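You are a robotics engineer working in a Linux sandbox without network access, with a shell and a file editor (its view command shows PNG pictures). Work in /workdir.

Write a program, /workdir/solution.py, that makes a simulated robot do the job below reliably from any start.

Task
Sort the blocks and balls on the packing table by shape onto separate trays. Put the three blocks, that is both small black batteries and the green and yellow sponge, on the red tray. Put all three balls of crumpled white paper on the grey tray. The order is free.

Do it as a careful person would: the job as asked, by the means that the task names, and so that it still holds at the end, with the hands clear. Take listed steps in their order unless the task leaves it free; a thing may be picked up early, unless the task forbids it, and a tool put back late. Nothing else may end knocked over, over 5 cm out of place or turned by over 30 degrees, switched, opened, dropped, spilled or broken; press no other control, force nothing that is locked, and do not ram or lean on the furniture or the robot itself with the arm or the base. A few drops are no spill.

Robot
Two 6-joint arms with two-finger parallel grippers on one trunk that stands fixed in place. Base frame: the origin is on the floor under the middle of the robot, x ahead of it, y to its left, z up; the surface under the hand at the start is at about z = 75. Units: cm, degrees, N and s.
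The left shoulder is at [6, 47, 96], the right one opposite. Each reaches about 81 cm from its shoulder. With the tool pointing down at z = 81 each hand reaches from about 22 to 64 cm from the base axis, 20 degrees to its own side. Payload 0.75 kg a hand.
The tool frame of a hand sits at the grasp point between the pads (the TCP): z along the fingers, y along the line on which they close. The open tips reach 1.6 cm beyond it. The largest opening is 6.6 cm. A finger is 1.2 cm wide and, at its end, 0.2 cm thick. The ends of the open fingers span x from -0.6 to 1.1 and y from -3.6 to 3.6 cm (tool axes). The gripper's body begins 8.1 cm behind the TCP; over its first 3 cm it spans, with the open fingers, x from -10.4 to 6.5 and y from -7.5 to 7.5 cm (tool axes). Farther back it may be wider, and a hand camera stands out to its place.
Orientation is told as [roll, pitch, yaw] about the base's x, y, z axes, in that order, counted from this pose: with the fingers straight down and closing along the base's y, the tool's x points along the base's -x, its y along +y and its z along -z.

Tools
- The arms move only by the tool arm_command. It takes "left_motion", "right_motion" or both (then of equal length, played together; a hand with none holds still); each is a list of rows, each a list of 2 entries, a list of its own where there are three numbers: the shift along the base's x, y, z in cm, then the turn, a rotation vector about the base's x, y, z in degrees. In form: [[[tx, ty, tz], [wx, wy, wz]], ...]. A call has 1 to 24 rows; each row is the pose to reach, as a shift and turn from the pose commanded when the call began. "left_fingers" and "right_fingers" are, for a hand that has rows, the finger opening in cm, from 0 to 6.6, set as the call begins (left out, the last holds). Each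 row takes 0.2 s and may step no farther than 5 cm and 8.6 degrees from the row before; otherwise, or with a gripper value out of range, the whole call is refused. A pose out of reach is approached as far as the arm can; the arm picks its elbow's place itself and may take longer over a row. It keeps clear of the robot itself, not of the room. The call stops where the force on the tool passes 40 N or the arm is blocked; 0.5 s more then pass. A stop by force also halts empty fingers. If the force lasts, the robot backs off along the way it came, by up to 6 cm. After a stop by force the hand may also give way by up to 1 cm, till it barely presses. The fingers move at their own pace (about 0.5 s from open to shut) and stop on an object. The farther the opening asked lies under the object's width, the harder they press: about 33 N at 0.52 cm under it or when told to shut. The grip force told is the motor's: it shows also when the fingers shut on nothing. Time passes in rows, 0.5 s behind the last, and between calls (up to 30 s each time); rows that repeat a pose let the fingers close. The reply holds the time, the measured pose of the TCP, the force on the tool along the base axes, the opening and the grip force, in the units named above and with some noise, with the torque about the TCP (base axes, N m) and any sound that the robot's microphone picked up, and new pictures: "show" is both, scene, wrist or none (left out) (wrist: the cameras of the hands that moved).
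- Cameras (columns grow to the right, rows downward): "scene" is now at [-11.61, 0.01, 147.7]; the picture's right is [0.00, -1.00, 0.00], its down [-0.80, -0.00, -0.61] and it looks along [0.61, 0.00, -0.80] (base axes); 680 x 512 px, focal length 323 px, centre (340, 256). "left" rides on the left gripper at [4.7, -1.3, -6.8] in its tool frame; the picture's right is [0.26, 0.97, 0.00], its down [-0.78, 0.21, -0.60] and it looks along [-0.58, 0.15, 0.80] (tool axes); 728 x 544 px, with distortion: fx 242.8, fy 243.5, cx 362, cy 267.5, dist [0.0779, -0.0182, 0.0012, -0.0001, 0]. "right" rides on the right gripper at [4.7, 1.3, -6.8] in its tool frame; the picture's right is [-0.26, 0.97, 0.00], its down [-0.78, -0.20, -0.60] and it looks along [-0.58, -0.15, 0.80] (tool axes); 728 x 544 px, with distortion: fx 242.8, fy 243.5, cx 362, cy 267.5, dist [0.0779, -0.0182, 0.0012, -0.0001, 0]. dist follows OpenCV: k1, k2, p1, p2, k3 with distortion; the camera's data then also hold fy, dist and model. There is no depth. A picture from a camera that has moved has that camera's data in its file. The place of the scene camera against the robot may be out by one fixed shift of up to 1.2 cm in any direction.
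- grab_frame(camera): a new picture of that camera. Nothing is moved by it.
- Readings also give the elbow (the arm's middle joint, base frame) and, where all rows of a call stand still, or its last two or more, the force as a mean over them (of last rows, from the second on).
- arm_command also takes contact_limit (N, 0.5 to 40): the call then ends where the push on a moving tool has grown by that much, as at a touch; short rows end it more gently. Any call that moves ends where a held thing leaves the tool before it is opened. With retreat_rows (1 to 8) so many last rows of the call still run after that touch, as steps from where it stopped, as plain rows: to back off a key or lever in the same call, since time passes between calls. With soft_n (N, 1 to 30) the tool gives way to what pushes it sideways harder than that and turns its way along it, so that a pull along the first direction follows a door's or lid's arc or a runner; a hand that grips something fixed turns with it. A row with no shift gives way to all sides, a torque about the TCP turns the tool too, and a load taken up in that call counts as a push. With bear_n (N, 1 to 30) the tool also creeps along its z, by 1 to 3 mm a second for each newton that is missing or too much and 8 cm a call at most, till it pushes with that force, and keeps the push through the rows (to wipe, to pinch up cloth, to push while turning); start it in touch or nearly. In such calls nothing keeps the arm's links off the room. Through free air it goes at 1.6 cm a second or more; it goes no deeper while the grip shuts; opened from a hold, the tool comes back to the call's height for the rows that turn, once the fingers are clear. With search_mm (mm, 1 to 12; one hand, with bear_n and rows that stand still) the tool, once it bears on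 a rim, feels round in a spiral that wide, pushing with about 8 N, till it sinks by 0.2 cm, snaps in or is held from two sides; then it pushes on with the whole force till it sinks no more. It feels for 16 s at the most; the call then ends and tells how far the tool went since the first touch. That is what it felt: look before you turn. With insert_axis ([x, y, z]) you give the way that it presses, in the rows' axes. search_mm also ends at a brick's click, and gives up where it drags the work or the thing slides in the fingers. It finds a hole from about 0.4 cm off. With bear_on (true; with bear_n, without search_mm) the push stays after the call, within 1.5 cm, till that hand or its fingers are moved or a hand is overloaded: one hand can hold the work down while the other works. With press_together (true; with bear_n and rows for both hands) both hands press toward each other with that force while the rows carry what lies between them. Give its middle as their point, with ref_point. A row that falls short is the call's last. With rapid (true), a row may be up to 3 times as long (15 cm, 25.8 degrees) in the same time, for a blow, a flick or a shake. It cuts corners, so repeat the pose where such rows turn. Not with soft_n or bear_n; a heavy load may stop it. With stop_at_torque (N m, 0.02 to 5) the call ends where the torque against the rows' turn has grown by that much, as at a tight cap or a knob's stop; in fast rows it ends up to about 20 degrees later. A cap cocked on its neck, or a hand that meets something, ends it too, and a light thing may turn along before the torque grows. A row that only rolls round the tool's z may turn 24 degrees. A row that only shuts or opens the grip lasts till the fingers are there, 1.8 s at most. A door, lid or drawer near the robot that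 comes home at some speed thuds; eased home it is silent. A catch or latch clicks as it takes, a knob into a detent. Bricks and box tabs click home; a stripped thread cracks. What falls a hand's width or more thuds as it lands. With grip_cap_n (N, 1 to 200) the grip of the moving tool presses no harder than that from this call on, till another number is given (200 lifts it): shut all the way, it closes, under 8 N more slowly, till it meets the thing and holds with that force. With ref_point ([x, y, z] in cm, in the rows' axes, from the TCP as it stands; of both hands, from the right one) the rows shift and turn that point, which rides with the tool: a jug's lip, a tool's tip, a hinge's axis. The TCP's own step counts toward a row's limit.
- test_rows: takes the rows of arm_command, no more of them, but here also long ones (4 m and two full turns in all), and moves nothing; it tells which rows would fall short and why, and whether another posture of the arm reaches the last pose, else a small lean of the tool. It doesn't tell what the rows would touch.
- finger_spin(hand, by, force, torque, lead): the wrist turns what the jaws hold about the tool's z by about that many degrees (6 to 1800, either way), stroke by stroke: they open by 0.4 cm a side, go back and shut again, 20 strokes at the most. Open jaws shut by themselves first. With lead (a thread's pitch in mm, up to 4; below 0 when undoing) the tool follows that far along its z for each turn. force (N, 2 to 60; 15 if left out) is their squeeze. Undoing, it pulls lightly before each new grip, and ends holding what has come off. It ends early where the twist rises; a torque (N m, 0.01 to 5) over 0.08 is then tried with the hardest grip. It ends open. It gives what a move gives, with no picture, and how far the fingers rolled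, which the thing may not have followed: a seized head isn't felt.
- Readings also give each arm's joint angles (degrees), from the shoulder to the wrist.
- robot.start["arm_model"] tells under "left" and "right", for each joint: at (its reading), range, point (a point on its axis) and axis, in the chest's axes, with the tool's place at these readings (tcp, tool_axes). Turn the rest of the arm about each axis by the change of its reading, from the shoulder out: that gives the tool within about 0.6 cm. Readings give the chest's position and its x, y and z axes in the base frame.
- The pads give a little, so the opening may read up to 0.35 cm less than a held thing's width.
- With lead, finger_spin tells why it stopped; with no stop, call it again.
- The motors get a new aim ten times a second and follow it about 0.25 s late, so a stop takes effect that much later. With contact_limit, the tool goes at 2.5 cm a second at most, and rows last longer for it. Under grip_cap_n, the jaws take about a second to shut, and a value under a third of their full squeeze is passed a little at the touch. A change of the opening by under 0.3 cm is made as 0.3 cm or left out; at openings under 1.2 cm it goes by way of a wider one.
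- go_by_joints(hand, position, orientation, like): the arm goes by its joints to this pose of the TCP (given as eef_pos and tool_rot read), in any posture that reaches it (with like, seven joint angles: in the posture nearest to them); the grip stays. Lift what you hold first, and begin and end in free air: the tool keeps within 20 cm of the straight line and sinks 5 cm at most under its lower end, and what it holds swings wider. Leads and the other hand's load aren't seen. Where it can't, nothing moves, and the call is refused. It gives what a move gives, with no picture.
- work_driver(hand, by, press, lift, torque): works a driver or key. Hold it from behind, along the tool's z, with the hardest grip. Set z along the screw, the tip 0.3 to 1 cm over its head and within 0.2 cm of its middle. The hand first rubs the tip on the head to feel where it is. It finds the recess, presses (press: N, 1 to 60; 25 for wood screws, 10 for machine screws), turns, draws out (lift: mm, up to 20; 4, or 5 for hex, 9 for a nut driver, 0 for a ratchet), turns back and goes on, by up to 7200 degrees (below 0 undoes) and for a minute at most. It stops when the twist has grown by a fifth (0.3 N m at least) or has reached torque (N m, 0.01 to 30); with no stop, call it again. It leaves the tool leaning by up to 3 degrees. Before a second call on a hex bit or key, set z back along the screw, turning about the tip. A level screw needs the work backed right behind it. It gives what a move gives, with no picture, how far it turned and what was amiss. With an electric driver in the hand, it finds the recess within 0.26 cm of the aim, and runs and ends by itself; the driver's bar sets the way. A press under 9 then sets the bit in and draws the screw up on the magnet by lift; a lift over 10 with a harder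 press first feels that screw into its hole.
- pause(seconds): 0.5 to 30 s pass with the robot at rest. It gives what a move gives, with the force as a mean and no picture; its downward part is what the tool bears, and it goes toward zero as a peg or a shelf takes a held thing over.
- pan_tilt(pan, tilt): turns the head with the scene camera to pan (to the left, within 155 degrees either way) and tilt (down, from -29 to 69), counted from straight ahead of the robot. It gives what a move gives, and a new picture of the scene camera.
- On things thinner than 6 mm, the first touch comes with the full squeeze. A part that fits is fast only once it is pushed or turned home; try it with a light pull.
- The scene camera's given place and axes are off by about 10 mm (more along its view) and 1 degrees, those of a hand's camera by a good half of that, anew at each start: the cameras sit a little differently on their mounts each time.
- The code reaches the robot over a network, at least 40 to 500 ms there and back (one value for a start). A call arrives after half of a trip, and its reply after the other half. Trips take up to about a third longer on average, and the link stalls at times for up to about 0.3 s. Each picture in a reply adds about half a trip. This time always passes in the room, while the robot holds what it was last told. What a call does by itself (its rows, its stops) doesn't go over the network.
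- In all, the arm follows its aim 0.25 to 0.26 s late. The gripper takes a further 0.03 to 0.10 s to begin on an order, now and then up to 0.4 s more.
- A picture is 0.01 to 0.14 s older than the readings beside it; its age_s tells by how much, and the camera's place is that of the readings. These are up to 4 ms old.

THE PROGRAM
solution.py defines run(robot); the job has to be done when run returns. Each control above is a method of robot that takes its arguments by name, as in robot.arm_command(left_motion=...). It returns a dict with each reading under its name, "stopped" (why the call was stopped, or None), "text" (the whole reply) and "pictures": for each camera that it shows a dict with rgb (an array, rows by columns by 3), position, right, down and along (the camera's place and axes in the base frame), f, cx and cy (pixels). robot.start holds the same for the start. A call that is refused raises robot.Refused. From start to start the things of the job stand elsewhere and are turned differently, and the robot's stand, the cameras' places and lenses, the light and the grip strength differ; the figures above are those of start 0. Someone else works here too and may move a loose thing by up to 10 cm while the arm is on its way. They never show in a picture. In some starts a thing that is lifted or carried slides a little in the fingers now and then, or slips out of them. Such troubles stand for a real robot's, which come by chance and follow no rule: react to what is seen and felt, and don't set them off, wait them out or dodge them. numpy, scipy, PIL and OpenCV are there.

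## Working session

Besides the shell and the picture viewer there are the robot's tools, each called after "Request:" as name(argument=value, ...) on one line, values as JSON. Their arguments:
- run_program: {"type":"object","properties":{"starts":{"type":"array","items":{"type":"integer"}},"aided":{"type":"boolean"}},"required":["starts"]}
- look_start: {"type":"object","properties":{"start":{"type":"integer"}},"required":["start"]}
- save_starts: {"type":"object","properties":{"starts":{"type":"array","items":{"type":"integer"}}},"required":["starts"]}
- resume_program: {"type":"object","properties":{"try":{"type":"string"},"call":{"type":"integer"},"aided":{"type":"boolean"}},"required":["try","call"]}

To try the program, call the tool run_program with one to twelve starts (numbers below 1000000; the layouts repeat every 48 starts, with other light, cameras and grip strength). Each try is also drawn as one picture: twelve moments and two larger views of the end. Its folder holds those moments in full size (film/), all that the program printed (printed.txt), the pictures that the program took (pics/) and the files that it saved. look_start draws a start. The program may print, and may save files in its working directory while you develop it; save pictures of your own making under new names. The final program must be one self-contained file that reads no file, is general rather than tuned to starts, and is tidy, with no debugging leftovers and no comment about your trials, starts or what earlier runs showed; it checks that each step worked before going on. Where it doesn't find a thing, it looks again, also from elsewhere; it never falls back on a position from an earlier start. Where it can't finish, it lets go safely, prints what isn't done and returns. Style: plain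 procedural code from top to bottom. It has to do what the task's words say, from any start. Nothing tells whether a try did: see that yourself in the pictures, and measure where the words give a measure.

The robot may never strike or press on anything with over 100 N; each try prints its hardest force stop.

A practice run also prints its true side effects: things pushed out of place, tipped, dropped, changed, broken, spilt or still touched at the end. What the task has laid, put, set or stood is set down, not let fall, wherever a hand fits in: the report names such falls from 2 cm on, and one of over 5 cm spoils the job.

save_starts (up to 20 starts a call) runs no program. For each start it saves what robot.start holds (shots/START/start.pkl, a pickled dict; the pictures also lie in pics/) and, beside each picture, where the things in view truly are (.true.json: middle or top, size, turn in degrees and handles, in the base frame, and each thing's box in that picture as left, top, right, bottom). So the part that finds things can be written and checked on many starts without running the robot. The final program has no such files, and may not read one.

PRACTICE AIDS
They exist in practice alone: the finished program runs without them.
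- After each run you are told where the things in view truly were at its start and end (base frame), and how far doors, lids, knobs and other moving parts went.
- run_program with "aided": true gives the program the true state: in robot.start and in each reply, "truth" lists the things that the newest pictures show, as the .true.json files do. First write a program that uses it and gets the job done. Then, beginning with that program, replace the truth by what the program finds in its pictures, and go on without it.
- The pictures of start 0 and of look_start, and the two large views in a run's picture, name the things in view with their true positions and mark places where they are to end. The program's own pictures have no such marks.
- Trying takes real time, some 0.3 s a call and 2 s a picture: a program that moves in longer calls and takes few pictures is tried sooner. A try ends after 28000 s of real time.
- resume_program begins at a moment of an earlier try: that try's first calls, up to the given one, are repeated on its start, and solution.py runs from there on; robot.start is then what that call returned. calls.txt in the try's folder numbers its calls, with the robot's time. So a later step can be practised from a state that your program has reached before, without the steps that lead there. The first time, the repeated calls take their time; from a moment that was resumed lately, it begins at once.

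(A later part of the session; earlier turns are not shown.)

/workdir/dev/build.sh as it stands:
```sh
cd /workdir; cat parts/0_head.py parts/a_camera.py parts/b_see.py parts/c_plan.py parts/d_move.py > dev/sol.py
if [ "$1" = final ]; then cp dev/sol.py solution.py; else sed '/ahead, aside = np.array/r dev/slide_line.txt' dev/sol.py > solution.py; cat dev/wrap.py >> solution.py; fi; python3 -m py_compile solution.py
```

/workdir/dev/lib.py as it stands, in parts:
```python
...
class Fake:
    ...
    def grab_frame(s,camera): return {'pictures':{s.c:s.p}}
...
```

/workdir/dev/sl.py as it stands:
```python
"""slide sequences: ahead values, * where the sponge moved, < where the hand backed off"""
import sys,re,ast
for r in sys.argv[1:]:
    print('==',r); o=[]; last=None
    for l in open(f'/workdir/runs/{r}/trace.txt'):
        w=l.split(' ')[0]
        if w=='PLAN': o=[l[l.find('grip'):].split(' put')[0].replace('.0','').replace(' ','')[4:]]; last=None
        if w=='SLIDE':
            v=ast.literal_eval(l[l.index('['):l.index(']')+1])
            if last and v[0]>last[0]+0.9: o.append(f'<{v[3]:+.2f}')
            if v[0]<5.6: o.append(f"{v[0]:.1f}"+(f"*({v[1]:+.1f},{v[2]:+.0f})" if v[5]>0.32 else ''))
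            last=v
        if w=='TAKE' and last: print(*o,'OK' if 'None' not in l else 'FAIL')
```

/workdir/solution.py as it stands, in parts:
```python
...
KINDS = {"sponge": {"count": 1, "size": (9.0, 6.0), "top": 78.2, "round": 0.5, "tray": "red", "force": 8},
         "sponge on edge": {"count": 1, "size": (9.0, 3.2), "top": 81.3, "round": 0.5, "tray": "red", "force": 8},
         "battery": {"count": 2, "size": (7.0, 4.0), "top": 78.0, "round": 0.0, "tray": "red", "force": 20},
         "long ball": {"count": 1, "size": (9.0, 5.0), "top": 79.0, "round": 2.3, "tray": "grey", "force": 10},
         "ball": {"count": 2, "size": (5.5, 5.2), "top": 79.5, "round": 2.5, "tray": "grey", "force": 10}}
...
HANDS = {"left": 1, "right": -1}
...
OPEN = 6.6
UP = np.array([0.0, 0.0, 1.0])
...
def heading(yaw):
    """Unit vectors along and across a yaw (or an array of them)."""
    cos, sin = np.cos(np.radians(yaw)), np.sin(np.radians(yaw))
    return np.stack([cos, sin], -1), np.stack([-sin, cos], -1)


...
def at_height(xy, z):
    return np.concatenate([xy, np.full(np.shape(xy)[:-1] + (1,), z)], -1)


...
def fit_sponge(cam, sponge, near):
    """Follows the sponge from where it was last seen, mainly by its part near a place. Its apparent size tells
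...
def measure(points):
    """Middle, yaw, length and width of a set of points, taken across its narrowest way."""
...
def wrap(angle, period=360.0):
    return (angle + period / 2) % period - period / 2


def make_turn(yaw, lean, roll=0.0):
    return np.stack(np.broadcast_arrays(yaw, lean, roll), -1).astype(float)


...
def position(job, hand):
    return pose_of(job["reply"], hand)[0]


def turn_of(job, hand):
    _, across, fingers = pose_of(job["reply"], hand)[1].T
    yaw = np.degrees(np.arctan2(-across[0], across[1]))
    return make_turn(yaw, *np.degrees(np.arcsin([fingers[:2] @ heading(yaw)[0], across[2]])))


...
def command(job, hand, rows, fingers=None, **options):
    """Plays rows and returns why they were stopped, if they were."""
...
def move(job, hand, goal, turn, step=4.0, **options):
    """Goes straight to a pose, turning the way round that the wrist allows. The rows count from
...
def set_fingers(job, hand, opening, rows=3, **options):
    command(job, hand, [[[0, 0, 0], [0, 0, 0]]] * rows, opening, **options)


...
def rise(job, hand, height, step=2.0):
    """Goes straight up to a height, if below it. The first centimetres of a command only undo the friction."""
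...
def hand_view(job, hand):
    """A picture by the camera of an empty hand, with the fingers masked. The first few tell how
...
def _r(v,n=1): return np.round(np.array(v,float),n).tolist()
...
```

```bash
cd /workdir && cat dev/lib.py; for r in runs/03[0-8]*; do python3 dev/sl.py $(basename $r) 2>/dev/null | awk '{print}' | cut -c1-190; done | grep -v "^$" | head -150
```

```text
import sys,pickle,glob,json,time
for f in ('0_head','d_move','a_camera','b_see','c_plan'): exec(open(f'/workdir/parts/{f}.py').read())
np.set_printoptions(suppress=True,linewidth=200,precision=2)
_C={}
def log(r):
    if r not in _C:
        _C.clear(); _C[r]=pickle.load(open(f'/workdir/runs/{r}/log.pkl','rb'))
    return _C[r]
def pic(r,i,c=None):
    P=log(r)[i][2]['pictures']; c=c or list(P)[0]; p=dict(P[c]); p['rgb']=cv2.imdecode(p['png'],1); return c,p
def reading(r,i):
    return next(log(r)[k][2] for k in range(i,-1,-1) if 'left_eef_pos' in log(r)[k][2])
_M={}
def mounts(r):
    if r not in _M:
        _M[r]={}
        for h in HANDS:
            ii=[i for i,(n,k,d) in enumerate(log(r)) if h in d['pictures'] and reading(r,i)[h+'_width']>6.5][:4]
            if not ii: continue
            _M[r][h]=fit_mount([pic(r,i,h)[1] for i in ii],*pose_of(reading(r,ii[0]),h))
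    return _M[r]
class Fake:
    def __init__(s,c,p): s.c,s.p=c,p
    def grab_frame(s,camera): return {'pictures':{s.c:s.p}}
def view0(r,i):
    c,p=pic(r,i)
    if c=='scene': return add_colours(camera_of(p),0.7)
    job={'robot':Fake(c,p),'reply':reading(r,i),'mount':mounts(r),'frames':{c:[0]*9}}
    return hand_view(job,c)
KN={'printer battery':'battery','sponge':'sponge','paper ball':'ball','crumpled wrapper':'long ball'}
def truth(r,i): return [t for t in log(r)[i][2].get('truth',[]) if t['name'] in KN]
def g8(im,g=0.7): return (255*(np.clip(im,0,255)/255.)**g).astype(np.uint8)[...,::-1]
def sheet(out,ims,cols):
    ims=list(ims)
    while len(ims)%cols: ims.append(0*ims[0])
    cv2.imwrite(out,np.vstack([np.hstack(ims[i:i+cols]) for i in range(0,len(ims),cols)]))
def view(r,i,held=None):
    c,p=pic(r,i)
    if c=='scene': return add_colours(camera_of(p),0.7)
    cam=camera_of(p,mounts(r)[c]); rd=reading(r,i)
    return add_colours(cam,1.5,~finger_mask(cam,*pose_of(rd,c),rd[c+'_width']))
def true_trays(r,i):
    o={}
    for k in list(range(i,-1,-1))+list(range(i,len(log(r)))):
        for t in log(r)[k][2].get('truth',[]):
            if t['name'] in('red tray','grey tray') and 'top' in t and t['name'][:-5] not in o:
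                n=t['name'][:-5]; o[n]=dict(name=n,at=np.array(t['top'][:2]),yaw=wrap(t['yaw']+90,180),**TRAYS[n])
        if len(o)==2: break
    return {n:o[n] for n in TRAYS}
def tyaw(t):
    k=KN[t['name']]
    return measure(np.array(t['corners'])[:,:2])[1] if k=='sponge' else t['yaw']+90*(k=='battery')
== 030_start106
[54,0,0] 4.9 4.4 4.2*(+0.1,+4) <-0.30 5.1 4.4 4.2*(+0.1,+3) <-0.35 5.2 4.5 4.1*(+0.1,+3) <-0.35 5.2 4.5 4.3*(+0.1,+3) <-0.35 5.2 4.5 4.1*(-0.1,+5) 3.9*(-0.2,+3) <-0.35 5.1 4.4 3.9 3.4 3.2*(+
[-58,2,0] 5.5 <-0.06 5.1 <-0.06 <-0.06 5.6 5.0 <-0.06 4.8 <-0.06 5.0 4.8*(-0.2,+4) <-0.06 5.3 4.9*(+0.1,+2) 4.8*(+0.1,+3) <-0.33 5.1 4.6 4.5*(-0.2,+3) <-0.33 FAIL
[138,0,0] <+0.15 <+0.35 <+0.35 5.2 5.0*(-0.1,-1) FAIL
[-57,20,0] 5.5 4.9 4.8*(+0.2,+3) <-0.35 5.3 4.8 4.6*(+0.0,+3) <-0.35 5.3 4.8 4.5*(-0.2,+0) <-0.35 4.9 <-0.35 5.3 <-0.35 5.1 4.5 4.2*(+0.0,+1) 4.0*(-0.1,+0) <-0.35 5.0 <-0.35 5.5 4.8 4.3 4.0 
== 030_start108
[52,0,0] 4.8 4.3 3.7 3.0 2.3 OK
== 030_start121
[121,26,0] <-0.06 4.8 4.7*(-0.1,+4) <-0.08 5.2 4.7 4.8*(-0.2,+4) <-0.08 5.0 <-0.08 <-0.08 5.6 4.9 <-0.08 5.3 4.6 4.5*(-0.3,+3) <-0.08 4.8 4.5*(-0.0,+2) 4.4*(+0.1,+2) <-0.31 5.4 FAIL
[133,24,0] <-0.06 5.4 <-0.06 5.4 4.8 <-0.06 5.2 4.5 4.5*(-0.7,+5) <-0.06 5.6 4.7 4.2 4.1*(+0.1,+4) <-0.31 5.1 4.2 3.7 3.2 3.1*(+0.1,-6) OK
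== 030_start134
[151,28,0] 5.1 4.1 3.6 3.3*(+0.2,+3) OK
== 030_start135
[30,0,0] 5.4 4.6 4.0 3.4 2.7 OK
[77,24,0] 5.5 4.5 3.9 3.6*(+0.1,-3) <+0.01 5.5 <+0.01 5.3 4.7 4.5*(-0.1,+4) <+0.01 4.8 <+0.01 5.5 <+0.01 5.4 4.8 4.7*(-0.1,+4) <+0.01 5.4 4.9 4.2 3.5 3.0*(+0.2,+1) 2.5 OK
== 030_start15
[108,28,0] 5.0 <-0.06 4.9 4.1 3.3 2.8 2.3 OK
== 030_start96
[157,30,0] 5.5 4.5 4.0 3.3 2.9 2.6*(+0.1,-1) OK
== 030_start97
[52,-2,0] 5.5 4.9 4.6*(+0.1,-3) <+0.23 5.6 5.1 4.8*(+0.0,+1) <+0.14 5.1 4.6 3.8 3.3 2.6 OK
== 031_start106
== 031_start121
== 032_start106
[54,8,0] 5.4 4.8 3.8 3.3 3.0*(+0.2,+2) 2.8*(+0.2,+3) OK
[67,4,0] 5.2 4.5 3.7 3.3*(+0.1,+2) OK
[50,10,0] 5.0 4.2 3.8*(+0.1,+1) <-0.28 5.3 4.5 3.7 3.3 2.9*(-0.0,-3) OK
[45,14,0] 5.4 4.5 3.8 3.3*(+0.2,+2) 3.1*(+0.2,+4) OK
[-79,20,0] 5.1 4.5 4.1 3.2 2.8*(-0.1,+2) 2.5 OK
[262,0,0] 5.1 4.1 3.7 3.5*(-0.1,+3) <-0.04 5.0 4.2 3.5 3.2*(-0.2,-1) OK
[94,12,0] 5.4 4.6 3.9 3.3 3.0*(+0.2,+4) OK
[-90,28,0] 4.9 4.2 3.7 3.0 2.6*(-0.1,+2) OK
[-47,10,0] 5.3 4.5 3.9 3.4 2.8 2.5 OK
== 032_start121
[122,20,0] 4.8 4.0 3.7*(+0.1,+2) <-0.35 <-0.35 5.3 <-0.35 5.6 <-0.35 5.3 <-0.35 5.2 4.4 3.6 3.4*(-0.1,+3) <-0.35 5.1 <-0.35 5.3 4.7 <-0.35 4.9 4.1 FAIL
[127,30,0] 5.6 4.8 <-0.06 <-0.06 <-0.06 5.5 <-0.06 5.3 <-0.06 4.9 4.6*(-0.2,+3) <-0.06 5.3 4.6 4.2 3.8*(+0.2,+3) <-0.35 <-0.35 5.4 4.5 3.8 2.9 FAIL
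[131,6,0] 4.8 4.5*(-0.2,+4) <-0.06 5.3 <-0.06 5.5 4.8 <-0.06 4.9 4.1 3.9*(-0.0,+3) <-0.20 5.0 4.1 4.0*(-0.2,+4) <-0.20 4.9 4.1 4.1*(-0.2,+6) <-0.20 5.2 4.7 4.6*(+0.1,-2) <-0.20 FAIL
[145,24,0] 4.9 4.0 3.3 2.7 OK
[60,0,0] 4.9 4.2 3.5 3.0 2.5 OK
[60,0,0] 5.1 4.5 3.7 3.1 2.3 OK
[58,6,0] 5.2 4.4 3.6 2.9 2.5 OK
[10,2,0] 5.4 4.6 4.1 3.4 2.9 2.0 OK
[44,-2,0] 5.2 4.7 4.4*(-0.1,+4) <+0.06 5.5 5.0 4.4 3.9 3.0 2.2 OK
== 032_start135
== 032_start4
[127,18,0] 5.0 4.2 3.6 3.0 2.6*(-0.0,+2) OK
[239,14,0] 5.4 4.5 4.0 3.3 2.7 OK
[-17,0,0] 4.9 4.1 3.5 2.9 2.2 OK
[-52,2,0] 5.0 4.2 3.7 3.1 2.4 OK
[-15,2,0] 4.9 4.1 3.4 2.7 2.2 OK
[-47,2,0] 4.8 4.0 3.7*(+0.1,-3) <+0.16 5.3 4.7 4.1 4.0*(+0.0,+4) <+0.07 5.3 4.5 3.8 3.2 2.4 OK
[150,8,0] 5.0 <-0.06 4.9 4.0 3.5 2.9 2.4 OK
[28,6,0] 5.1 4.2 3.5 3.0 2.3 OK
[30,4,0] 5.0 4.2 3.5 2.9 2.4 OK
== 033_start121
[-58,-2,0] 5.6 5.1 4.5 3.7 3.6*(-0.0,+2) <+0.01 5.0 4.8*(-0.0,-2) <+0.08 5.2 4.8 4.7*(+0.0,-4) <+0.15 5.3 5.0 4.8*(+0.1,+1) <+0.08 5.4 4.7 4.3 3.7 3.2 2.7 2.5 OK
[90,2,0] 5.0 4.2 3.6 3.3 2.7 OK
[116,4,0] 5.3 4.6 4.2 3.8*(+0.1,+2) <-0.20 5.5 4.7 4.2 4.0*(-0.1,-3) <-0.13 5.5 5.0 4.2 3.5 3.1 3.0*(+0.1,+2) OK
[153,6,0] 5.1 4.3 3.7 3.1 2.6 OK
[148,30,0] 5.0 4.1 3.7 3.5*(+0.1,+2) <-0.20 4.9 4.1 3.5 3.3*(+0.1,+2) OK
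[-41,12,0] 5.3 4.4 3.9 3.7*(+0.1,-2) <+0.08 5.5 4.7 3.9 3.7*(+0.2,-2) <+0.22 4.8 4.6*(+0.2,+0) <+0.35 5.5 4.9 4.8*(+0.7,-1) <+0.35 5.5 5.0 4.8*(+0.2,+1) FAIL
[-45,14,0] 4.9 4.3 4.2*(+0.1,-1) <+0.08 5.1 4.6 4.0 3.4 3.3*(+0.2,-4) OK
[130,20,0] 5.2 4.6 3.9 3.5 3.1*(+0.1,+1) OK
== 033_start15
[109,4,0] 5.3 4.5 4.0 3.5 3.1 2.7 2.3 OK
[106,22,0] 5.4 4.8 4.0 3.6 3.4*(+0.0,+3) <-0.20 4.9 4.5 4.1 4.0 3.7*(-0.1,-1) <-0.13 5.1 4.4 3.8 4.0*(-0.2,+2) <-0.20 4.9 4.4 3.9 3.7 3.1 2.7 OK
[-43,2,0] 5.4*(+0.1,-2) <+0.29 5.1 5.0*(+0.0,+1) <+0.22 5.1 4.6 4.5*(+0.3,-2) <+0.29 5.6 5.0 4.5 4.0 3.4 2.7 2.4 OK
[166,12,0] 5.4 4.6 3.9 3.6 3.1 2.6 OK
[135,6,0] 4.9 4.6 3.9 3.6*(-0.0,+1) <-0.20 5.6 5.0 4.3 3.8 3.6*(-0.1,-1) <-0.13 5.5 4.8 4.3 4.1 4.0*(-0.2,+5) <-0.20 5.0 4.3 3.7 3.4 <-0.13 5.2 4.5 4.4*(+0.1,-2) <-0.06 5.3 5.0 4.4 4.1 3.9*(
[127,6,0] 5.4 4.7 4.3 3.7 3.5*(+0.0,+3) <-0.20 5.6 5.1 4.5 3.8 3.5 3.3*(-0.1,-4) OK
[117,0,0] 5.5 4.8 4.2 3.6 3.4*(+0.1,+2) <-0.20 5.2 4.5 4.0 3.4 3.0 2.6 OK
[-32,14,0] 5.3 4.9 4.5 4.5*(-0.1,+2) <-0.20 5.0 4.8*(-0.0,-2) <-0.13 5.6 5.2 4.8 4.3 4.1*(-0.1,+0) <-0.20 5.3*(-0.3,-1) FAIL
== 033_start4
[-53,4,0] 5.2 4.5 4.1*(-0.0,-3) <+0.08 5.2 4.4 4.2*(+0.0,+2) <+0.01 5.4 4.5 4.1*(+0.1,+1) <-0.06 5.2 4.5 3.8 3.3 3.0*(+0.0,+1) OK
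== 034_start149
[-22,16,0] 5.6 4.9 4.5 4.1*(-0.0,+0) <-0.20 5.5 4.8 4.2 4.0*(-0.2,+0) <-0.34 5.2 5.1*(+0.0,-2) <-0.27 5.1 4.9*(+0.2,-5) <-0.20 5.0 4.7*(-0.2,-0) <-0.13 5.2 4.5 4.0 3.8*(-0.1,+2) FAIL
[-38,32,0] 5.4 4.5 4.5*(+0.1,-4) <+0.08 5.4 4.7 4.1 3.7 3.3 3.2*(+0.2,+2) OK
== 034_start150
[103,16,0] 5.0 4.3 3.8 3.5*(+0.0,-2) <+0.08 5.2 4.5 3.8 3.2 2.8 2.2 OK
== 034_start155
[27,6,0] 5.3 4.8 4.5 4.2*(+0.1,+1) <-0.20 5.5 4.8 4.0 3.7*(-0.1,-2) <-0.13 5.1 4.5 3.8 3.3 2.7 2.5 OK
== 034_start160
[-29,12,0] 5.5 4.7 4.1 3.6 3.1 2.8*(+0.1,+1) OK
== 034_start166
[-9,12,0] 5.3 4.5 3.9 3.5 2.9 2.5 OK
== 034_start186
[246,4,0] 5.0 4.5 4.4*(-0.0,-2) <+0.08 4.9 4.4 3.9 3.5 3.1 2.7*(+0.1,+3) OK
== 034_start188
[96,20,0] 5.3 4.7 3.9 3.5 3.2*(+0.1,+2) OK
== 034_start190
[156,14,0] 4.7 4.1 3.7 3.2 3.0 2.5*(+0.1,+2) OK
== 035_start200
[13,2,0] 5.4 4.6 4.0 3.9*(+0.1,+2) <-0.20 5.3 4.9 4.0 3.6 3.2 2.8 2.3 OK
== 035_start205
[97,20,0] 5.5 5.1 4.9*(+0.2,-3) <+0.08 5.5 5.0 5.1*(+0.3,+1) <+0.01 5.2 4.6 4.7*(-0.1,+4) <-0.06 5.5*(+0.2,-2) <+0.01 5.0 4.8*(-0.2,+1) <-0.06 FAIL
[98,26,0] 5.5 4.7 4.3 3.8 3.5*(-0.0,-2) <+0.08 5.2 4.7 4.1 3.5 3.1*(+0.1,+1) OK
== 035_start210
[21,6,0] 5.0 4.7 4.5*(+0.0,+2) <+0.01 5.2 4.9 4.2 3.7 3.2 2.8 2.2 OK
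== 035_start212
[82,20,0] 5.0 4.2 3.5 3.2 3.0*(+0.2,+1) OK
== 035_start213
[20,8,0] 5.5 4.6 4.2 3.8*(+0.0,+3) <-0.20 5.0 4.8*(+0.1,-2) <-0.13 4.9 4.5 4.3*(+0.1,-4) <-0.06 5.5 4.7 4.0 3.3 2.9 2.2 OK
== 035_start215
[92,6,0] 5.4 4.7 4.3 4.1*(+0.0,+2) <-0.20 5.1 4.5 4.4*(+0.1,-1) <-0.13 5.1 4.5 4.3*(+0.1,+1) <-0.20 5.3 4.5 3.9 3.7*(-0.1,-3) <-0.13 5.0 4.4 4.2*(+0.1,+1) <-0.06 5.1 4.3 4.0 3.7*(+0.0,+3) <-
[-82,6,0] 5.5 4.8 4.4 4.3*(+0.1,-3) <+0.08 5.2 4.5 4.3 3.5 3.2 2.8*(+0.1,+1) OK
== 035_start216
[58,6,0] 5.0 4.4 3.9 3.4 2.9 2.5 OK
== 035_start218
[-20,22,0] 5.5 4.8 4.1 3.9*(+0.1,+4) <-0.20 5.5*(+8.0,-46) FAIL
[19,8,0] 5.3 4.4 4.0 3.6 <-0.20 5.0 4.2 3.7 3.3 2.9*(-0.2,-1) OK
== 035_start221
[96,4,0] 5.4 4.7 4.2 3.9*(+0.1,+1) <-0.20 5.4 4.6 4.0 3.5 3.2 3.0*(-0.1,-2) OK
== 035_start223
[90,24,0] 5.4 5.1*(-0.1,-3) <+0.08 5.5*(-0.0,+2) <+0.01 5.2 5.1*(-0.1,+1) <-0.06 5.4 4.7 4.2 3.6 3.3*(+0.0,-1) <+0.01 5.5 5.4*(-0.0,+1) <-0.06 5.3 4.5 4.0 3.8*(-0.0,-4) <+0.01 4.9 5.4*(+0.1,
[83,20,0] 5.1 4.4 3.6 3.3*(+0.1,+1) OK
== 036_start149
[-22,14,0] 5.3 4.7 4.1 3.7 3.1 2.6 OK
[30,0,0] 5.0 4.3 3.9 3.5 3.2 OK
[46,0,0] 5.5 4.9 4.2 3.6 3.1 2.6 OK
== 036_start215
[92,30,0] 5.1 4.5 4.0 3.5 3.0 2.6 OK
== 036_start223
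[90,14,0] 5.4 4.8 4.3 4.2*(-0.1,-0) 4.0*(+0.1,+0) 3.8*(+0.2,-3) <+0.22 5.4 5.0*(-0.4,+5) <+0.15 5.6 5.0 4.4 4.2*(+0.2,+0) 4.2*(+0.1,+1) FAIL
[98,30,0] 5.5 5.5*(-0.1,-2) <+0.08 5.5 5.3*(-0.6,+4) <+0.01 4.9 4.6*(+0.0,+2) 4.8*(-0.0,-6) <+0.05 5.3 4.7 4.3 4.2*(+0.1,-2) FAIL
[96,4,0] 4.9 4.3 4.1 3.4 3.1*(+0.1,+1) OK
[71,32,0] 5.2 5.0 4.5 4.1 3.7 3.6*(-0.1,-3) 3.0 2.9 2.6*(-0.0,+1) OK
[62,8,0] 4.9 4.3 3.7 3.4*(-0.0,-2) 3.1 OK
[105,34,0] 5.2 5.1 5.0*(-0.2,+3) <-0.20 5.4 5.0 4.4 3.9 3.8*(-0.2,-3) 3.2 3.0 2.7*(-0.1,-6) OK
[5,8,0] 5.2 4.4 4.0 3.6 3.3*(+0.1,+3) 3.1*(+0.0,+3) OK
[90,12,0] 5.4 4.5 4.0 3.4 2.8 2.4 OK
[36,-2,0] 5.3 4.9 4.4 4.0 3.5 2.9 2.5 OK
== 037_start224
== 038_start242
[97,18,0] 5.3 4.7 4.2 4.1*(-0.1,-2) <+0.08 5.4 4.5 4.7*(+0.4,-1) <+0.22 5.3 4.9 4.7 4.7*(+0.0,+4) <+0.15 5.1 4.5 4.1 FAIL
[103,24,0] 5.2 4.5 4.1*(+0.2,+1) <+0.08 5.3 4.8 4.7*(-0.1,+4) <+0.01 5.2 4.6 4.7*(+0.4,-2) <+0.08 5.4 4.7 4.4 4.2*(+0.1,+1) <+0.01 4.9 4.2 4.0*(+0.3,+1) FAIL
[110,40,0] 5.1 4.8*(+0.1,+3) <-0.20 5.4 4.8 4.2 3.7 3.2 2.9*(+0.1,+1) OK
== 038_start250
[54,0,0] 5.0 4.3 3.7 3.2 2.7 OK
[258,28,0] 5.4 4.7 4.0 3.7 3.3 2.9*(-0.1,+2) OK
== 038_start265
[124,30,0] 5.3 4.9 4.5 4.0 3.6*(+0.3,+1) 3.4*(+0.3,+3) 3.4*(+0.4,+2) <-0.34 4.7 4.5*(-0.1,+0) <-0.35 4.9 4.1 4.1*(+0.2,+0) <-0.28 5.0 4.8*(-0.3,+3) <-0.35 4.6 4.8*(-0.2,-1) <-0.35 5.2 4.1 4.
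[132,32,0] 5.4 4.8 4.5 4.1*(+0.8,-0) <+0.08 5.2 5.0*(-0.5,+5) <+0.01 5.1 5.3*(-0.9,+5) <-0.06 5.5 4.5 3.9 3.7*(+0.5,-1) 4.1*(+0.1,+4) <-0.06 5.5 4.7 4.4*(+0.0,+4) <-0.13 FAIL
== 038_start272
[-62,6,0] 5.6 4.8 4.2 3.6 3.0 2.5 OK
== 038_start276
[1,10,0] 5.4 4.6 4.3 3.7 3.5*(-0.0,+3) 3.0 2.4 OK
== 038_start281
[86,8,0] 5.3 4.6 3.9 3.8*(+0.1,+2) 3.6*(-0.0,+5) 3.7*(-0.0,+3) <-0.34 5.2 4.6 4.0 3.8*(-0.1,-2) 3.5*(-0.1,-2) 3.2*(-0.0,+0) OK
== 038_start283
[-57,14,0] 5.4 5.0*(-0.1,-2) <+0.08 5.3 4.6 4.0 3.7*(+0.1,+1) 3.3 2.6 OK
```

```bash
cd /workdir && ls -lt dev | head -20; cat dev/x7.py; echo ------; cat dev/x6.py; cat dev/ed.py; cat dev/ev.py
```

```text
total 9080
-rw-r--r-- 1 agent agent   61795 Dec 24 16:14 sol.py
-rw-r--r-- 1 agent agent     830 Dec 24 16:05 x7.py
-rw-r--r-- 1 agent agent     706 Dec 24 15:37 sl.py
-rw-r--r-- 1 agent agent    1336 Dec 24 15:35 p3.py
-rw-r--r-- 1 agent agent     782 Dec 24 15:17 v12.py
-rw-r--r-- 1 agent agent    2439 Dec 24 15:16 lib.py
-rw-r--r-- 1 agent agent     997 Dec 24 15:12 m4.py
-rw-r--r-- 1 agent agent     555 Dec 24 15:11 m3.py
-rw-r--r-- 1 agent agent     902 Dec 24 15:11 v11.py
-rw-r--r-- 1 agent agent     980 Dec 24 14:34 v10.py
-rw-r--r-- 1 agent agent    1389 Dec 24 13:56 x6.py
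-rw-r--r-- 1 agent agent     241 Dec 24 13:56 slide_line.txt
-rw-r--r-- 1 agent agent     389 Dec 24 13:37 m2.py
-rw-r--r-- 1 agent agent     828 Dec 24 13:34 x5.py
-rw-r--r-- 1 agent agent    1421 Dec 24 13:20 m1.py
-rw-r--r-- 1 agent agent    1022 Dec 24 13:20 v9.py
-rw-r--r-- 1 agent agent    1671 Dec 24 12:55 g1.py
-rw-r--r-- 1 agent agent     303 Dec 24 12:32 pp.sh
-rw-r--r-- 1 agent agent    1781 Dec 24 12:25 p2.py

# exercise the rare paths: un-flip, search, blocked put, refusal while holding
_n={'carry':0}; _carry=carry; _st=sort_things
def carry(job,hand,xy,turn,via_x):
    _n['carry']+=1
    if _n['carry']==3: command(job,hand,[[[20,0,0],[0,0,0]]])
    return _carry(job,hand,xy,turn,via_x)
def sort_things(job):
    for hand in HANDS:
        park(job,hand); j=list(job['reply'][hand+'_joint angles']); _say('J',j)
        j[4]=179.; j[5]=-j[5]; j[6]=wrap(j[6]+180)
        try: job['reply']=job['robot'].go_by_joints(hand=hand,position=[33,52*HANDS[hand],103],orientation=[0,0,0],like=j); _say('J',job['reply'][hand+'_joint angles'])
        except Exception as e: _say('E',e)
        park(job,hand); _say('J',job['reply'][hand+'_joint angles'])
    v=survey(job); job['known']=[]; v=search(job,v); job['known']=[]
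    return _st(job)
------

def plan(view):
    s=[t for t in view['todo'] if t['kind']=='sponge']
    if not s: return None
    thing=s[0]; thing['tried']=[]; boxes=obstacles(view,thing); rng=np.random.default_rng(int(1000*abs(thing['at']).sum()))
    for n in range(400):
        hand=rng.choice(list(HANDS)); offset=-END_GRIP if rng.random()<0.15 else END_GRIP
        costs,turns=grip_options(hand,offset,thing,boxes); i=rng.integers(5,21) if offset>0 else rng.integers(3,7)
        if costs[i]>(2.5 if n<200 else 8)+(LEANS[i]/22)**2: continue
        if n<150 and abs(wrap(turns[i][0]-bearing(hand,thing['at']),180))<45: continue
        xy,turn,cost=put_options(hand,offset,'sponge',grid(30,43,-30,31,2.).reshape(-1,2),np.arange(-180,180,15),boxes,3.5)
        tw=np.abs(wrap(turn[:,0]-bearing(hand,xy)))
        ok=np.nonzero((cost-(tw/22)**2<3)&(tw>50)&(tw<110))[0]
        if not len(ok): continue
        j=rng.choice(ok); t=turn[j].copy(); t[1]=max(LEANS[i]+rng.uniform(0,8),0)
        if not strain(hand,at_height(short_of(xy[j],t[0],offset),CARRY_HEIGHT),t)<1: continue
        w={"thing":thing,"hand":str(hand),"offset":offset,"cost":costs[i],"floor":0.0,"via":(hand,offset),"grip":turns[i],"put":(xy[j],t)}
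        _say('PLAN',f"{_th(thing)} {hand} o{offset} twist {wrap(turns[i][0]-bearing(hand,thing['at'])):.0f} grip {_r(w['grip'],0)} put {_r(w['put'][0])} {_r(w['put'][1],0)}"); return w
ROUNDS=8
H,A,B,C,D=('/workdir/parts/'+x+'.py' for x in('0_head','a_camera','b_see','c_plan','d_move'))
def sub(f,a,b,n=1):
    s=open(f).read(); assert s.count(a)>=1,(f,a); open(f,'w').write(s.replace(a,b) if n==0 else s.replace(a,b,n))
def redef(f,name,text):
    import re
    s=open(f).read(); m=re.search(r'^def '+name+r'\(.*?(?=\n\n\n|\Z)',s,re.S|re.M); open(f,'w').write(s[:m.start()]+text.strip('\n')+s[m.end():])
"""per-transfer summary: plan, what moved"""
exec(open('/workdir/dev/lib.py').read())
import re
def state(r,i):
    S={}
    for t in log(r)[i][2].get('truth',[]):
        if t['name'] in KN: S.setdefault(t['name'],[]).append(np.array(t['centre']))
        elif t['name'] in('red tray','grey tray') and 'top' in t: S[t['name']]=[np.array(t['top'])]
    return S
for r in sys.argv[1:]:
    L=open(f'runs/{r}/trace.txt').read().split('\n'); print('==',r); prev=None; o=[]; fz=0
    for j,l in enumerate(L):
        w=l.split(' ')[0]
        if w=='PLAN': o.append(re.sub(r' s[\d.]+ v\S+ c\S+|\.0\b|via=None |cost ','',l[5:]).replace(', ',','))
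        elif w in('SINK',): o.append('s'+l.split()[1])
        elif w in('HOME_IN','TAKE','SET_DOWN','CARRY','SIGHT') and l.split()[1] in('None','False'): o.append(w+'!')
        elif w=='SEARCH': o.append('SEARCH')
        elif l.startswith('  #') and re.search(r' w [\d.]+ [-\d.]+ +\S',l): o.append('STOP'+l.split()[0]+re.split(r' w [\d.]+ [-\d.]+ +',l)[1][:60])
        if l.startswith('  #') and 'grip_cap' in l: o.append('w'+l.split(' w ')[1].split()[0]+'>'+L[j+1].split(' w ')[-1].split()[0])
        if w=='SURVEY':
            i=int(L[j-1].split()[0][1:]); S=state(r,i)
            if prev:
                for n,ps in S.items():
                    for p in ps:
                        if n in prev and min(np.linalg.norm(p-q) for q in prev[n])>0.35: o.append(f"{n.split()[-1 if 'tray' not in n else 0]}>{','.join(f'{v:.1f}' for v in p)}")
            if o: print(i,*o)
            o=[]; prev=S
```

```bash
cd /workdir && sed -n 205,220p runs/038_start265/calls.txt | cut -c1-160; grep FIT_MOUNT runs/038_start265/trace.txt; cat dev/x5.py; head -12 dev/wrap.py | cut -c1-200; python3 - <<'E'
import pickle
L=pickle.load(open('/workdir/runs/038_start265/log.pkl','rb'))
print([t for t in L[215][2]['truth'] if t['name']=='sponge'])
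E
```

```text
205 309.9 s arm_command
206 310.0 s grab_frame
207 311.3 s arm_command
208 312.1 s arm_command
209 312.9 s arm_command
210 313.0 s grab_frame
211 314.2 s arm_command
212 314.4 s grab_frame
213 315.7 s arm_command
214 316.5 s arm_command
215 316.6 s grab_frame
216 318.0 s arm_command
217 318.1 s grab_frame
218 319.4 s arm_command
219 320.2 s arm_command
220 321.0 s arm_command
FIT_MOUNT [-0.23, -0.08, -0.71, -0.37, 0.01, 0.23]
FIT_MOUNT [-0.23, -0.09, -0.72, -0.32, 0.04, 0.28]
FIT_MOUNT [0.42, 0.17, 0.16, -0.02, -0.12, -0.45]
FIT_MOUNT [0.45, 0.16, 0.17, 0.01, 0.01, -0.47]
FIT_MOUNT [-0.22, -0.09, -0.73, -0.27, 0.07, 0.31]
FIT_MOUNT [-0.23, -0.08, -0.73, -0.33, 0.02, 0.29]
FIT_MOUNT [0.44, 0.15, 0.17, 0.03, -0.02, -0.47]
FIT_MOUNT [0.44, 0.16, 0.17, 0.01, -0.03, -0.44]

def sort_things(job):
    park(job,'right'); o=[]
    for x in (5.5,5.5,5.5,5.8,5.8,6.2,6.2,4,4,0,0,5.5,5.8,6.2):
        for rows in (1,3):
            set_fingers(job,'right',x); a=job['reply']['right_width']
            set_fingers(job,'right',6.6,rows); b=job['reply']['right_width']
            set_fingers(job,'right',6.6,2); o.append(f"{x}/{rows}:{a}>{b}>{job['reply']['right_width']}")
    print(*o)
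    for x in (5.5,5.5,5.5,4,4):
        set_fingers(job,'right',0,6,grip_cap_n=20); set_fingers(job,'right',x); move(job,'right',np.array([40,-20,95.]),make_turn(60,10),fingers=OPEN); b=job['reply']['right_width']
        set_fingers(job,'right',6.6,2); c=job['reply']['right_width']; set_fingers(job,'right',5.8); set_fingers(job,'right',6.6); print(x,b,c,job['reply']['right_width']); park(job,'right')
    return []


# ---- development logging
import pickle as _pickle, traceback as _tb
_run=run; _LOG=[]; _TXT=[]
def _say(*a): _TXT.append(' '.join(str(x) for x in a))
def _r(v,n=1): return np.round(np.array(v,float),n).tolist()
class _Robot:
    def __init__(s,r): s._r=r; s.start=r.start; s.Refused=r.Refused; s.n=0; s.last=r.start; s._keep('start',{},r.start)
    def _keep(s,name,k,rep):
        d={a:b for a,b in rep.items() if a not in('pictures',)}
        d['pictures']={c:{**{a:b for a,b in p.items() if a!='rgb'},'png':cv2.imencode('.png',p['rgb'])[1]} for c,p in rep.get('pictures',{}).items()}
[{'name': 'sponge', 'centre': [28.4, -21.3, 76.6], 'corners': [[33.5, -23.1, 75.3], [28.2, -15.9, 75.3], [23.4, -19.5, 77.9], [28.7, -26.7, 76.7]], 'top_z': 78.2}]
```

```bash
cd /workdir && cat > dev/y1.py <<'E'

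def resume_job(robot,hand,mount):
    rep=robot.pause(seconds=0.5); p=robot.grab_frame(camera=hand); robot.start={**rep,'pictures':p['pictures']}
    job={"robot":robot,"reply":rep,"grips":dict.fromkeys(HANDS,False),"scene_shift":np.zeros(2),"mount":{hand:np.array(mount)},"known":[],"blocked":[],"frames":{hand:[p['pictures'][hand]]*5}}
    t=[t for t in p['truth'] if t['name']=='sponge'][0]
    return job,{**KINDS['sponge'],'kind':'sponge','at':np.array(t['centre'][:2])+[.3,-.3],'yaw':measure(np.array(t['corners'])[:,:2])[1],'top':79.0}
def rel(job,hand,sponge,tag):
    sponge=fit_sponge(hand_view(job,hand),sponge,position(job,hand)[:2]); y=turn_of(job,hand)[0]; tw=wrap(sponge['yaw']-y,180)
    a=np.array(heading(y+tw))@(sponge['at']-position(job,hand)[:2])
    t=[t for t in _LOG[-1][2]['truth'] if t['name']=='sponge']
    print(tag,_r(a,2),'tw',round(tw,1),'dz',round(sponge['top']-position(job,hand)[2],2),'w',job['reply'][hand+'_width'],t and (t[0]['centre'],round(measure(np.array(t[0]['corners'])[:,:2])[1]),t[0]['top_z'])); return sponge
def _run(robot):
    hand='right'; job,s=resume_job(robot,hand,[0.44,0.16,0.17,0.01,-0.03,-0.44])
    s=rel(job,hand,s,'a'); s=rel(job,hand,s,'a')
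    for k in range(3):
        set_fingers(job,hand,5.4); print(job['reply'][hand+'_width'],job['reply'][hand+'_grasp_force']); set_fingers(job,hand,OPEN); s=rel(job,hand,s,'sq')
        d=at_height(heading(turn_of(job,hand)[0])[0],0.)
        command(job,hand,[[(0.6*d).tolist(),[0,0,0]]]); s=rel(job,hand,s,'go')
E
sh dev/build.sh; cat dev/y1.py >> solution.py; python3 -m py_compile solution.py
```

```text
(no output)
```

Request:
resume_program(try="038_start265", call=215, aided=true)

```text
start 265: the program ran to its end; ended at 334 s after 19 calls; force stops 0; side effects: sponge is still touched; picture: runs/039_start265/film.png
truly, at the start (base frame, cm): printer battery middle [29.8, -3.8, 76.5], turned -94.0 degrees; red tray top [65.0, 0.0, 75.3], turned -90.0 degrees; printer battery middle [30.4, 16.0, 76.5], turned -158.0 degrees; sponge middle [29.2, -21.7, 76.6]; crumpled wrapper middle [45.4, 36.0, 77.0], turned 87.0 degrees; grey tray top [63.0, 21.5, 75.4], turned -90.0 degrees; paper ball middle [33.1, 4.0, 77.2], turned 73.0 degrees; paper ball middle [36.3, 40.9, 77.2], turned -128.0 degrees; green pass sticker middle [55.0, 35.1, 75.1], turned -90.0 degrees; parcel scale tare button middle [53.7, 49.1, 76.9], slid to -0.0 (shut 0.0, open 0.2); green pass sticker middle [60.0, 35.5, 75.1], turned -80.0 degrees; sticker sheet middle [60.0, 35.5, 75.0], turned -86.0 degrees; green pass sticker middle [65.0, 35.8, 75.1], turned -70.0 degrees; grey tray middle [63.0, 21.5, 76.5], turned -90.0 degrees; parcel scale middle [64.5, 56.5, 75.9], turned -90.0 degrees; marker pen middle [76.0, 37.0, 75.9], turned -70.0 degrees
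truly, at the end (base frame, cm): printer battery middle [54.0, -4.7, 76.9], turned -96.0 degrees; red tray top [65.0, 0.0, 75.3], turned -90.0 degrees; printer battery middle [53.1, 4.3, 76.9], turned -94.0 degrees; sponge middle [27.8, -20.7, 76.6]; crumpled wrapper middle [57.3, 26.0, 77.4], turned -173.0 degrees; grey tray top [62.8, 21.6, 75.4], turned -90.0 degrees; paper ball middle [56.9, 15.7, 77.7], turned 64.0 degrees; paper ball middle [64.7, 21.9, 77.7], turned -171.0 degrees; short wrapped lamp middle [64.3, -27.3, 77.4], turned -88.0 degrees; parcel scale tare button middle [53.7, 49.1, 76.9], slid to -0.0 (shut 0.0, open 0.2); long wrapped lamp middle [65.6, -22.3, 77.4], turned -89.0 degrees; mailer box middle [66.0, -29.2, 78.0], turned -88.0 degrees; mailer box left flap middle [65.7, -15.4, 80.8], turned to 180.1 degrees (shut 0.0, open 180.0); long wrapped lamp middle [66.1, -31.5, 77.4], turned -88.0 degrees; long wrapped lamp middle [66.8, -36.1, 77.4], turned -88.0 degrees; green pass sticker middle [55.0, 35.1, 75.1], turned -90.0 degrees
truly, parts that move: parcel scale tare button slides from 0 (shut) to 2 (open) mm: -0 at the start, -0 to -0 on the way, -0 at the end; mailer box right flap turns from 0 (shut) to 180 (open) degrees: 152 at the start, 152 to 152 on the way, 152 at the end; mailer box left flap turns from 0 (shut) to 180 (open) degrees: 180.1 at the start, 180.1 to 180.1 on the way, 180.1 at the end
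a [3.96, 0.14] tw 1.1 dz 0.42 w 6.55 ([28.4, -21.3, 76.6], -53, 78.2)
a [3.92, 0.14] tw 1.3 dz 0.43 w 6.55 ([28.4, -21.3, 76.6], -53, 78.2)
4.55 2.2
sq [4.0, 0.2] tw 2.2 dz 0.47 w 6.6 ([28.3, -21.3, 76.6], -53, 78.2)
go [3.49, 0.33] tw 1.1 dz 0.48 w 6.6 ([28.3, -21.2, 76.6], -53, 78.2)
5.3 2.2
sq [3.52, 0.19] tw 1.1 dz 0.48 w 6.6 ([28.3, -21.2, 76.6], -54, 78.2)
go [3.29, 0.27] tw 3.5 dz 0.44 w 6.6 ([27.9, -21.0, 76.6], -50, 78.2)
5.22 3.0
sq [3.3, 0.29] tw 3.6 dz 0.48 w 6.6 ([27.8, -20.9, 76.6], -50, 78.2)
go [2.99, 0.38] tw 2.4 dz 0.52 w 6.6 ([27.8, -20.7, 76.6], -50, 78.2)
```

```bash
cd /workdir && sed '/^def _run/,$d' dev/y1.py > dev/y0.py && cat > dev/y2.py <<'E'
def tru(job,hand,tag):
    p=job['robot'].grab_frame(camera='scene'); t=[t for t in p['truth'] if t['name']=='sponge']
    print(tag,_r(position(job,hand),1),'w',job['reply'][hand+'_width'],t and (t[0]['centre'],t[0]['top_z'],[c[2] for c in t[0]['corners']]))
def _run(robot):
    hand='right'; job,s=resume_job(robot,hand,[0.44,0.16,0.17,0.01,-0.03,-0.44])
    s=rel(job,hand,s,'a')
    set_fingers(job,hand,0.0,6,grip_cap_n=8); tru(job,hand,'grip')
    z=position(job,hand)[2]; rise(job,hand,z+2,1.); tru(job,hand,'up2')
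    rise(job,hand,86,1.5); tru(job,hand,'up'); robot.grab_frame(camera=hand)
    move(job,hand,np.array([40,-15,86.]),make_turn(50,30),3.); tru(job,hand,'carried')
    job['reply']=robot.pause(seconds=5); tru(job,hand,'wait')
E
sh dev/build.sh; cat dev/y0.py dev/y2.py >> solution.py; python3 -m py_compile solution.py; python3 - <<'E'
import re,glob
for f in sorted(glob.glob('/workdir/runs/03[3-8]*/trace.txt')):
    L=open(f).read().split('\n'); o=[]; w=None; n=0; p=0
    for i,l in enumerate(L):
        if l.startswith('PLAN'): w=None; n=0
        if l.startswith('SLIDE'):
            n+=1
            if w is None: w=next(x.split(' w ')[1].split()[0] for x in L[i::-1] if ' w ' in x)
        if l.startswith('TAKE') and w: o.append(f"{w}:{n}{'F' if 'None' in l else ''}")
    print(f.split('/')[-2],*o)
E
```

```text
033_start121 6.59:36 6.59:10 6.57:24 6.59:9 6.59:16 6.59:34F 6.59:16 6.59:9
033_start15 6.6:11 6.6:36 6.6:25 6.6:10 6.6:50F 6.6:18 6.6:18 6.6:26F
033_start4 6.61:27
034_start149 6.61:37F 6.57:18
034_start150 6.59:17
034_start155 6.6:25
034_start160 6.59:10
034_start166 6.58:10
034_start186 6.55:18
034_start188 6.6:9
034_start190 6.6:10
035_start200 6.55:18
035_start205 6.55:32F 6.55:18
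035_start210 6.53:18
035_start212 6.6:10
035_start213 6.6:31
035_start215 6.56:50F 6.56:17
035_start216 6.6:11
035_start218 6.58:9F 6.58:17
035_start221 6.55:17
035_start223 6.57:40F 6.53:9
036_start149 6.61:11 6.57:10 6.57:10
036_start215 6.6:12
036_start223 6.6:24F 6.6:26F 6.6:10 6.6:15 6.6:9 6.6:19 6.57:10 6.6:10 6.6:11
037_start224
038_start242 6.55:27F 6.55:32F 6.55:16
038_start250 6.59:9 6.59:11
038_start265 6.55:50F 6.55:32F
038_start272 6.58:10
038_start276 6.55:12
038_start281 6.55:19
038_start283 6.6:16
038_start287 6.56:19
```

Request:
resume_program(try="038_start265", call=215, aided=true)

```text
start 265: the program ran to its end; ended at 337 s after 14 calls; force stops 0; side effects: sponge is still touched; picture: runs/040_start265/film.png
truly, at the start (base frame, cm): printer battery middle [29.8, -3.8, 76.5], turned -94.0 degrees; red tray top [65.0, 0.0, 75.3], turned -90.0 degrees; printer battery middle [30.4, 16.0, 76.5], turned -158.0 degrees; sponge middle [29.2, -21.7, 76.6]; crumpled wrapper middle [45.4, 36.0, 77.0], turned 87.0 degrees; grey tray top [63.0, 21.5, 75.4], turned -90.0 degrees; paper ball middle [33.1, 4.0, 77.2], turned 73.0 degrees; paper ball middle [36.3, 40.9, 77.2], turned -128.0 degrees; green pass sticker middle [55.0, 35.1, 75.1], turned -90.0 degrees; parcel scale tare button middle [53.7, 49.1, 76.9], slid to -0.0 (shut 0.0, open 0.2); green pass sticker middle [60.0, 35.5, 75.1], turned -80.0 degrees; sticker sheet middle [60.0, 35.5, 75.0], turned -86.0 degrees; green pass sticker middle [65.0, 35.8, 75.1], turned -70.0 degrees; grey tray middle [63.0, 21.5, 76.5], turned -90.0 degrees; parcel scale middle [64.5, 56.5, 75.9], turned -90.0 degrees; marker pen middle [76.0, 37.0, 75.9], turned -70.0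 degrees
truly, at the end (base frame, cm): printer battery middle [54.0, -4.7, 76.9], turned -96.0 degrees; red tray top [65.0, 0.0, 75.3], turned -90.0 degrees; printer battery middle [53.1, 4.3, 76.9], turned -94.0 degrees; sponge middle [42.3, -10.0, 83.2]; crumpled wrapper middle [57.3, 26.0, 77.4], turned -173.0 degrees; grey tray top [62.8, 21.6, 75.4], turned -90.0 degrees; paper ball middle [56.9, 15.7, 77.7], turned 64.0 degrees; paper ball middle [64.7, 21.9, 77.7], turned -171.0 degrees; mailer box left flap middle [65.7, -15.4, 80.8], turned to 180.1 degrees (shut 0.0, open 180.0); long wrapped lamp middle [65.6, -22.3, 77.4], turned -89.0 degrees; short wrapped lamp middle [64.3, -27.3, 77.4], turned -88.0 degrees; red tray middle [65.0, 0.0, 77.5], turned -90.0 degrees; mailer box middle [66.0, -29.2, 78.0], turned -88.0 degrees; long wrapped lamp middle [66.1, -31.5, 77.4], turned -88.0 degrees; parcel scale tare button middle [53.7, 49.1, 76.9], slid to -0.0 (shut 0.0, open 0.2); long wrapped lamp middle [66.8, -36.1, 77.4], turned -88.0 degrees
truly, parts that move: parcel scale tare button slides from 0 (shut) to 2 (open) mm: -0 at the start, -0 to -0 on the way, -0 at the end; mailer box left flap turns from 0 (shut) to 180 (open) degrees: 180.1 at the start, 180.1 to 180.1 on the way, 180.1 at the end; mailer box right flap turns from 0 (shut) to 180 (open) degrees: 152 at the start, 152 to 152 on the way, 152 at the end
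a [3.95, 0.17] tw 1.2 dz 0.45 w 6.55 ([28.4, -21.3, 76.6], -53, 78.2)
grip [31.3, -25.0, 78.5] w 2.55 ([28.2, -21.1, 76.6], 78.2, [75.6, 77.9, 77.9, 75.5])
up2 [30.8, -25.2, 79.6] w 1.98 ([27.4, -21.2, 77.0], 79.0, [76.3, 77.8, 75.7, 76.5])
up [30.7, -25.2, 85.8] w 0.23 ([27.2, -21.9, 81.3], 85.0, [82.8, 79.4, 80.0, 83.1])
carried [40.3, -15.2, 86.8] w 0.3 ([42.2, -10.1, 83.1], 86.6, [84.7, 81.6, 81.7, 84.5])
wait [40.4, -15.0, 86.9] w 0.3 ([42.3, -10.0, 83.2], 86.7, [84.8, 81.7, 81.8, 84.6])
```

```bash
cd /workdir && cat > dev/y2.py <<'E'
def tru(job,hand,tag):
    p=job['robot'].grab_frame(camera='scene'); t=[t for t in p['truth'] if t['name']=='sponge']
    print(tag,_r(position(job,hand),1),'w',job['reply'][hand+'_width'],t and (t[0]['centre'],t[0]['top_z'],[c[2] for c in t[0]['corners']]))
def _run(robot):
    hand='right'; job,s=resume_job(robot,hand,[0.44,0.16,0.17,0.01,-0.03,-0.44])
    s=rel(job,hand,s,'a'); t=turn_of(job,hand); d=at_height(heading(t[0])[0],0.)
    for k in range(3):
        command(job,hand,[[[0,0,0.4],[0,0,0]]]); s=rel(job,hand,s,'up')
    for k in range(6):
        command(job,hand,[[(0.3*d-0.45*UP).tolist(),[0,0,0]]]); s=rel(job,hand,s,'go'); print(job['reply'][hand+'_wrist_force'],job['reply'][hand+'_eef_pos'])
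    set_fingers(job,hand,0.0,6,grip_cap_n=8); tru(job,hand,'grip')
    rise(job,hand,86,1.5); tru(job,hand,'up')
E
sh dev/build.sh; cat dev/y0.py dev/y2.py >> solution.py; python3 -m py_compile solution.py
```

```text
(no output)
```

Request:
resume_program(try="038_start265", call=215, aided=true)

```text
start 265: the program ran to its end; ended at 336 s after 26 calls; force stops 0; side effects: sponge is still touched; picture: runs/041_start265/film.png
truly, at the start (base frame, cm): printer battery middle [29.8, -3.8, 76.5], turned -94.0 degrees; red tray top [65.0, 0.0, 75.3], turned -90.0 degrees; printer battery middle [30.4, 16.0, 76.5], turned -158.0 degrees; sponge middle [29.2, -21.7, 76.6]; crumpled wrapper middle [45.4, 36.0, 77.0], turned 87.0 degrees; grey tray top [63.0, 21.5, 75.4], turned -90.0 degrees; paper ball middle [33.1, 4.0, 77.2], turned 73.0 degrees; paper ball middle [36.3, 40.9, 77.2], turned -128.0 degrees; green pass sticker middle [55.0, 35.1, 75.1], turned -90.0 degrees; parcel scale tare button middle [53.7, 49.1, 76.9], slid to -0.0 (shut 0.0, open 0.2); green pass sticker middle [60.0, 35.5, 75.1], turned -80.0 degrees; sticker sheet middle [60.0, 35.5, 75.0], turned -86.0 degrees; green pass sticker middle [65.0, 35.8, 75.1], turned -70.0 degrees; grey tray middle [63.0, 21.5, 76.5], turned -90.0 degrees; parcel scale middle [64.5, 56.5, 75.9], turned -90.0 degrees; marker pen middle [76.0, 37.0, 75.9], turned -70.0 degrees
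truly, at the end (base frame, cm): printer battery middle [54.0, -4.7, 76.9], turned -96.0 degrees; red tray top [65.0, 0.0, 75.3], turned -90.0 degrees; printer battery middle [53.1, 4.3, 76.9], turned -94.0 degrees; sponge middle [27.4, -20.6, 85.2]; crumpled wrapper middle [57.3, 26.0, 77.4], turned -173.0 degrees; grey tray top [62.8, 21.6, 75.4], turned -90.0 degrees; paper ball middle [56.9, 15.7, 77.7], turned 64.0 degrees; paper ball middle [64.7, 21.9, 77.7], turned -171.0 degrees; parcel scale tare button middle [53.7, 49.1, 76.9], slid to -0.0 (shut 0.0, open 0.2); short wrapped lamp middle [64.3, -27.3, 77.4], turned -88.0 degrees; long wrapped lamp middle [65.6, -22.3, 77.4], turned -89.0 degrees; mailer box left flap middle [65.7, -15.4, 80.8], turned to 180.1 degrees (shut 0.0, open 180.0); mailer box middle [66.0, -29.2, 78.0], turned -88.0 degrees; long wrapped lamp middle [66.1, -31.5, 77.4], turned -88.0 degrees; long wrapped lamp middle [66.8, -36.1, 77.4], turned -88.0 degrees; green pass sticker middle [55.0, 35.1, 75.1], turned -90.0 degrees
truly, parts that move: parcel scale tare button slides from 0 (shut) to 2 (open) mm: -0 at the start, -0 to -0 on the way, -0 at the end; mailer box left flap turns from 0 (shut) to 180 (open) degrees: 180.1 at the start, 180.1 to 180.1 on the way, 180.1 at the end; mailer box right flap turns from 0 (shut) to 180 (open) degrees: 152 at the start, 152 to 152 on the way, 152 at the end
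a [3.95, 0.17] tw 1.2 dz 0.45 w 6.55 ([28.4, -21.3, 76.6], -53, 78.2)
up [3.99, 0.18] tw 0.4 dz 0.45 w 6.55 ([28.3, -21.3, 76.6], -54, 78.2)
up [4.04, 0.15] tw 0.0 dz 0.44 w 6.55 ([28.1, -21.3, 76.6], -55, 78.2)
up [4.15, 0.18] tw -1.4 dz 0.35 w 6.55 ([28.0, -21.3, 76.6], -56, 78.2)
go [4.0, 0.24] tw -0.8 dz 0.33 w 6.55 ([27.8, -21.2, 76.6], -54, 78.2)
[6.6, 1.4, -5.2] [ 30.76927323 -24.93774731  78.69032346]
go [3.94, 0.38] tw -0.9 dz 0.34 w 6.55 ([27.9, -20.9, 76.6], -55, 78.2)
[4.6, 0.6, 1.3] [ 30.86555183 -24.56081755  78.67055625]
go [3.9, 0.34] tw -0.2 dz 0.36 w 6.55 ([27.9, -20.5, 76.6], -54, 78.2)
[3.5, -0.8, 5.9] [ 30.89271637 -24.18562177  78.66671957]
go [3.61, 0.39] tw -0.6 dz 0.8 w 6.55 ([28.0, -20.5, 76.6], -54, 78.2)
[3.4, -0.3, 6.9] [ 30.77523547 -23.93141185  78.19247995]
go [3.4, 0.37] tw -0.7 dz 1.21 w 6.55 ([28.0, -20.5, 76.6], -54, 78.2)
[3.7, -0.5, 6.9] [ 30.64445183 -23.70477521  77.73749188]
go [3.1, 0.34] tw 0.0 dz 1.58 w 6.55 ([28.0, -20.5, 76.6], -54, 78.2)
[1.9, -2.0, 10.2] [ 30.43180918 -23.4814349   77.29421483]
grip [30.3, -23.5, 77.3] w 5.97 ([27.9, -20.5, 76.6], 78.3, [77.9, 77.9, 77.9, 77.9])
up [29.8, -23.7, 86.0] w 3.65 ([27.4, -20.6, 85.2], 87.1, [86.5, 86.2, 86.4, 84.1])
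```

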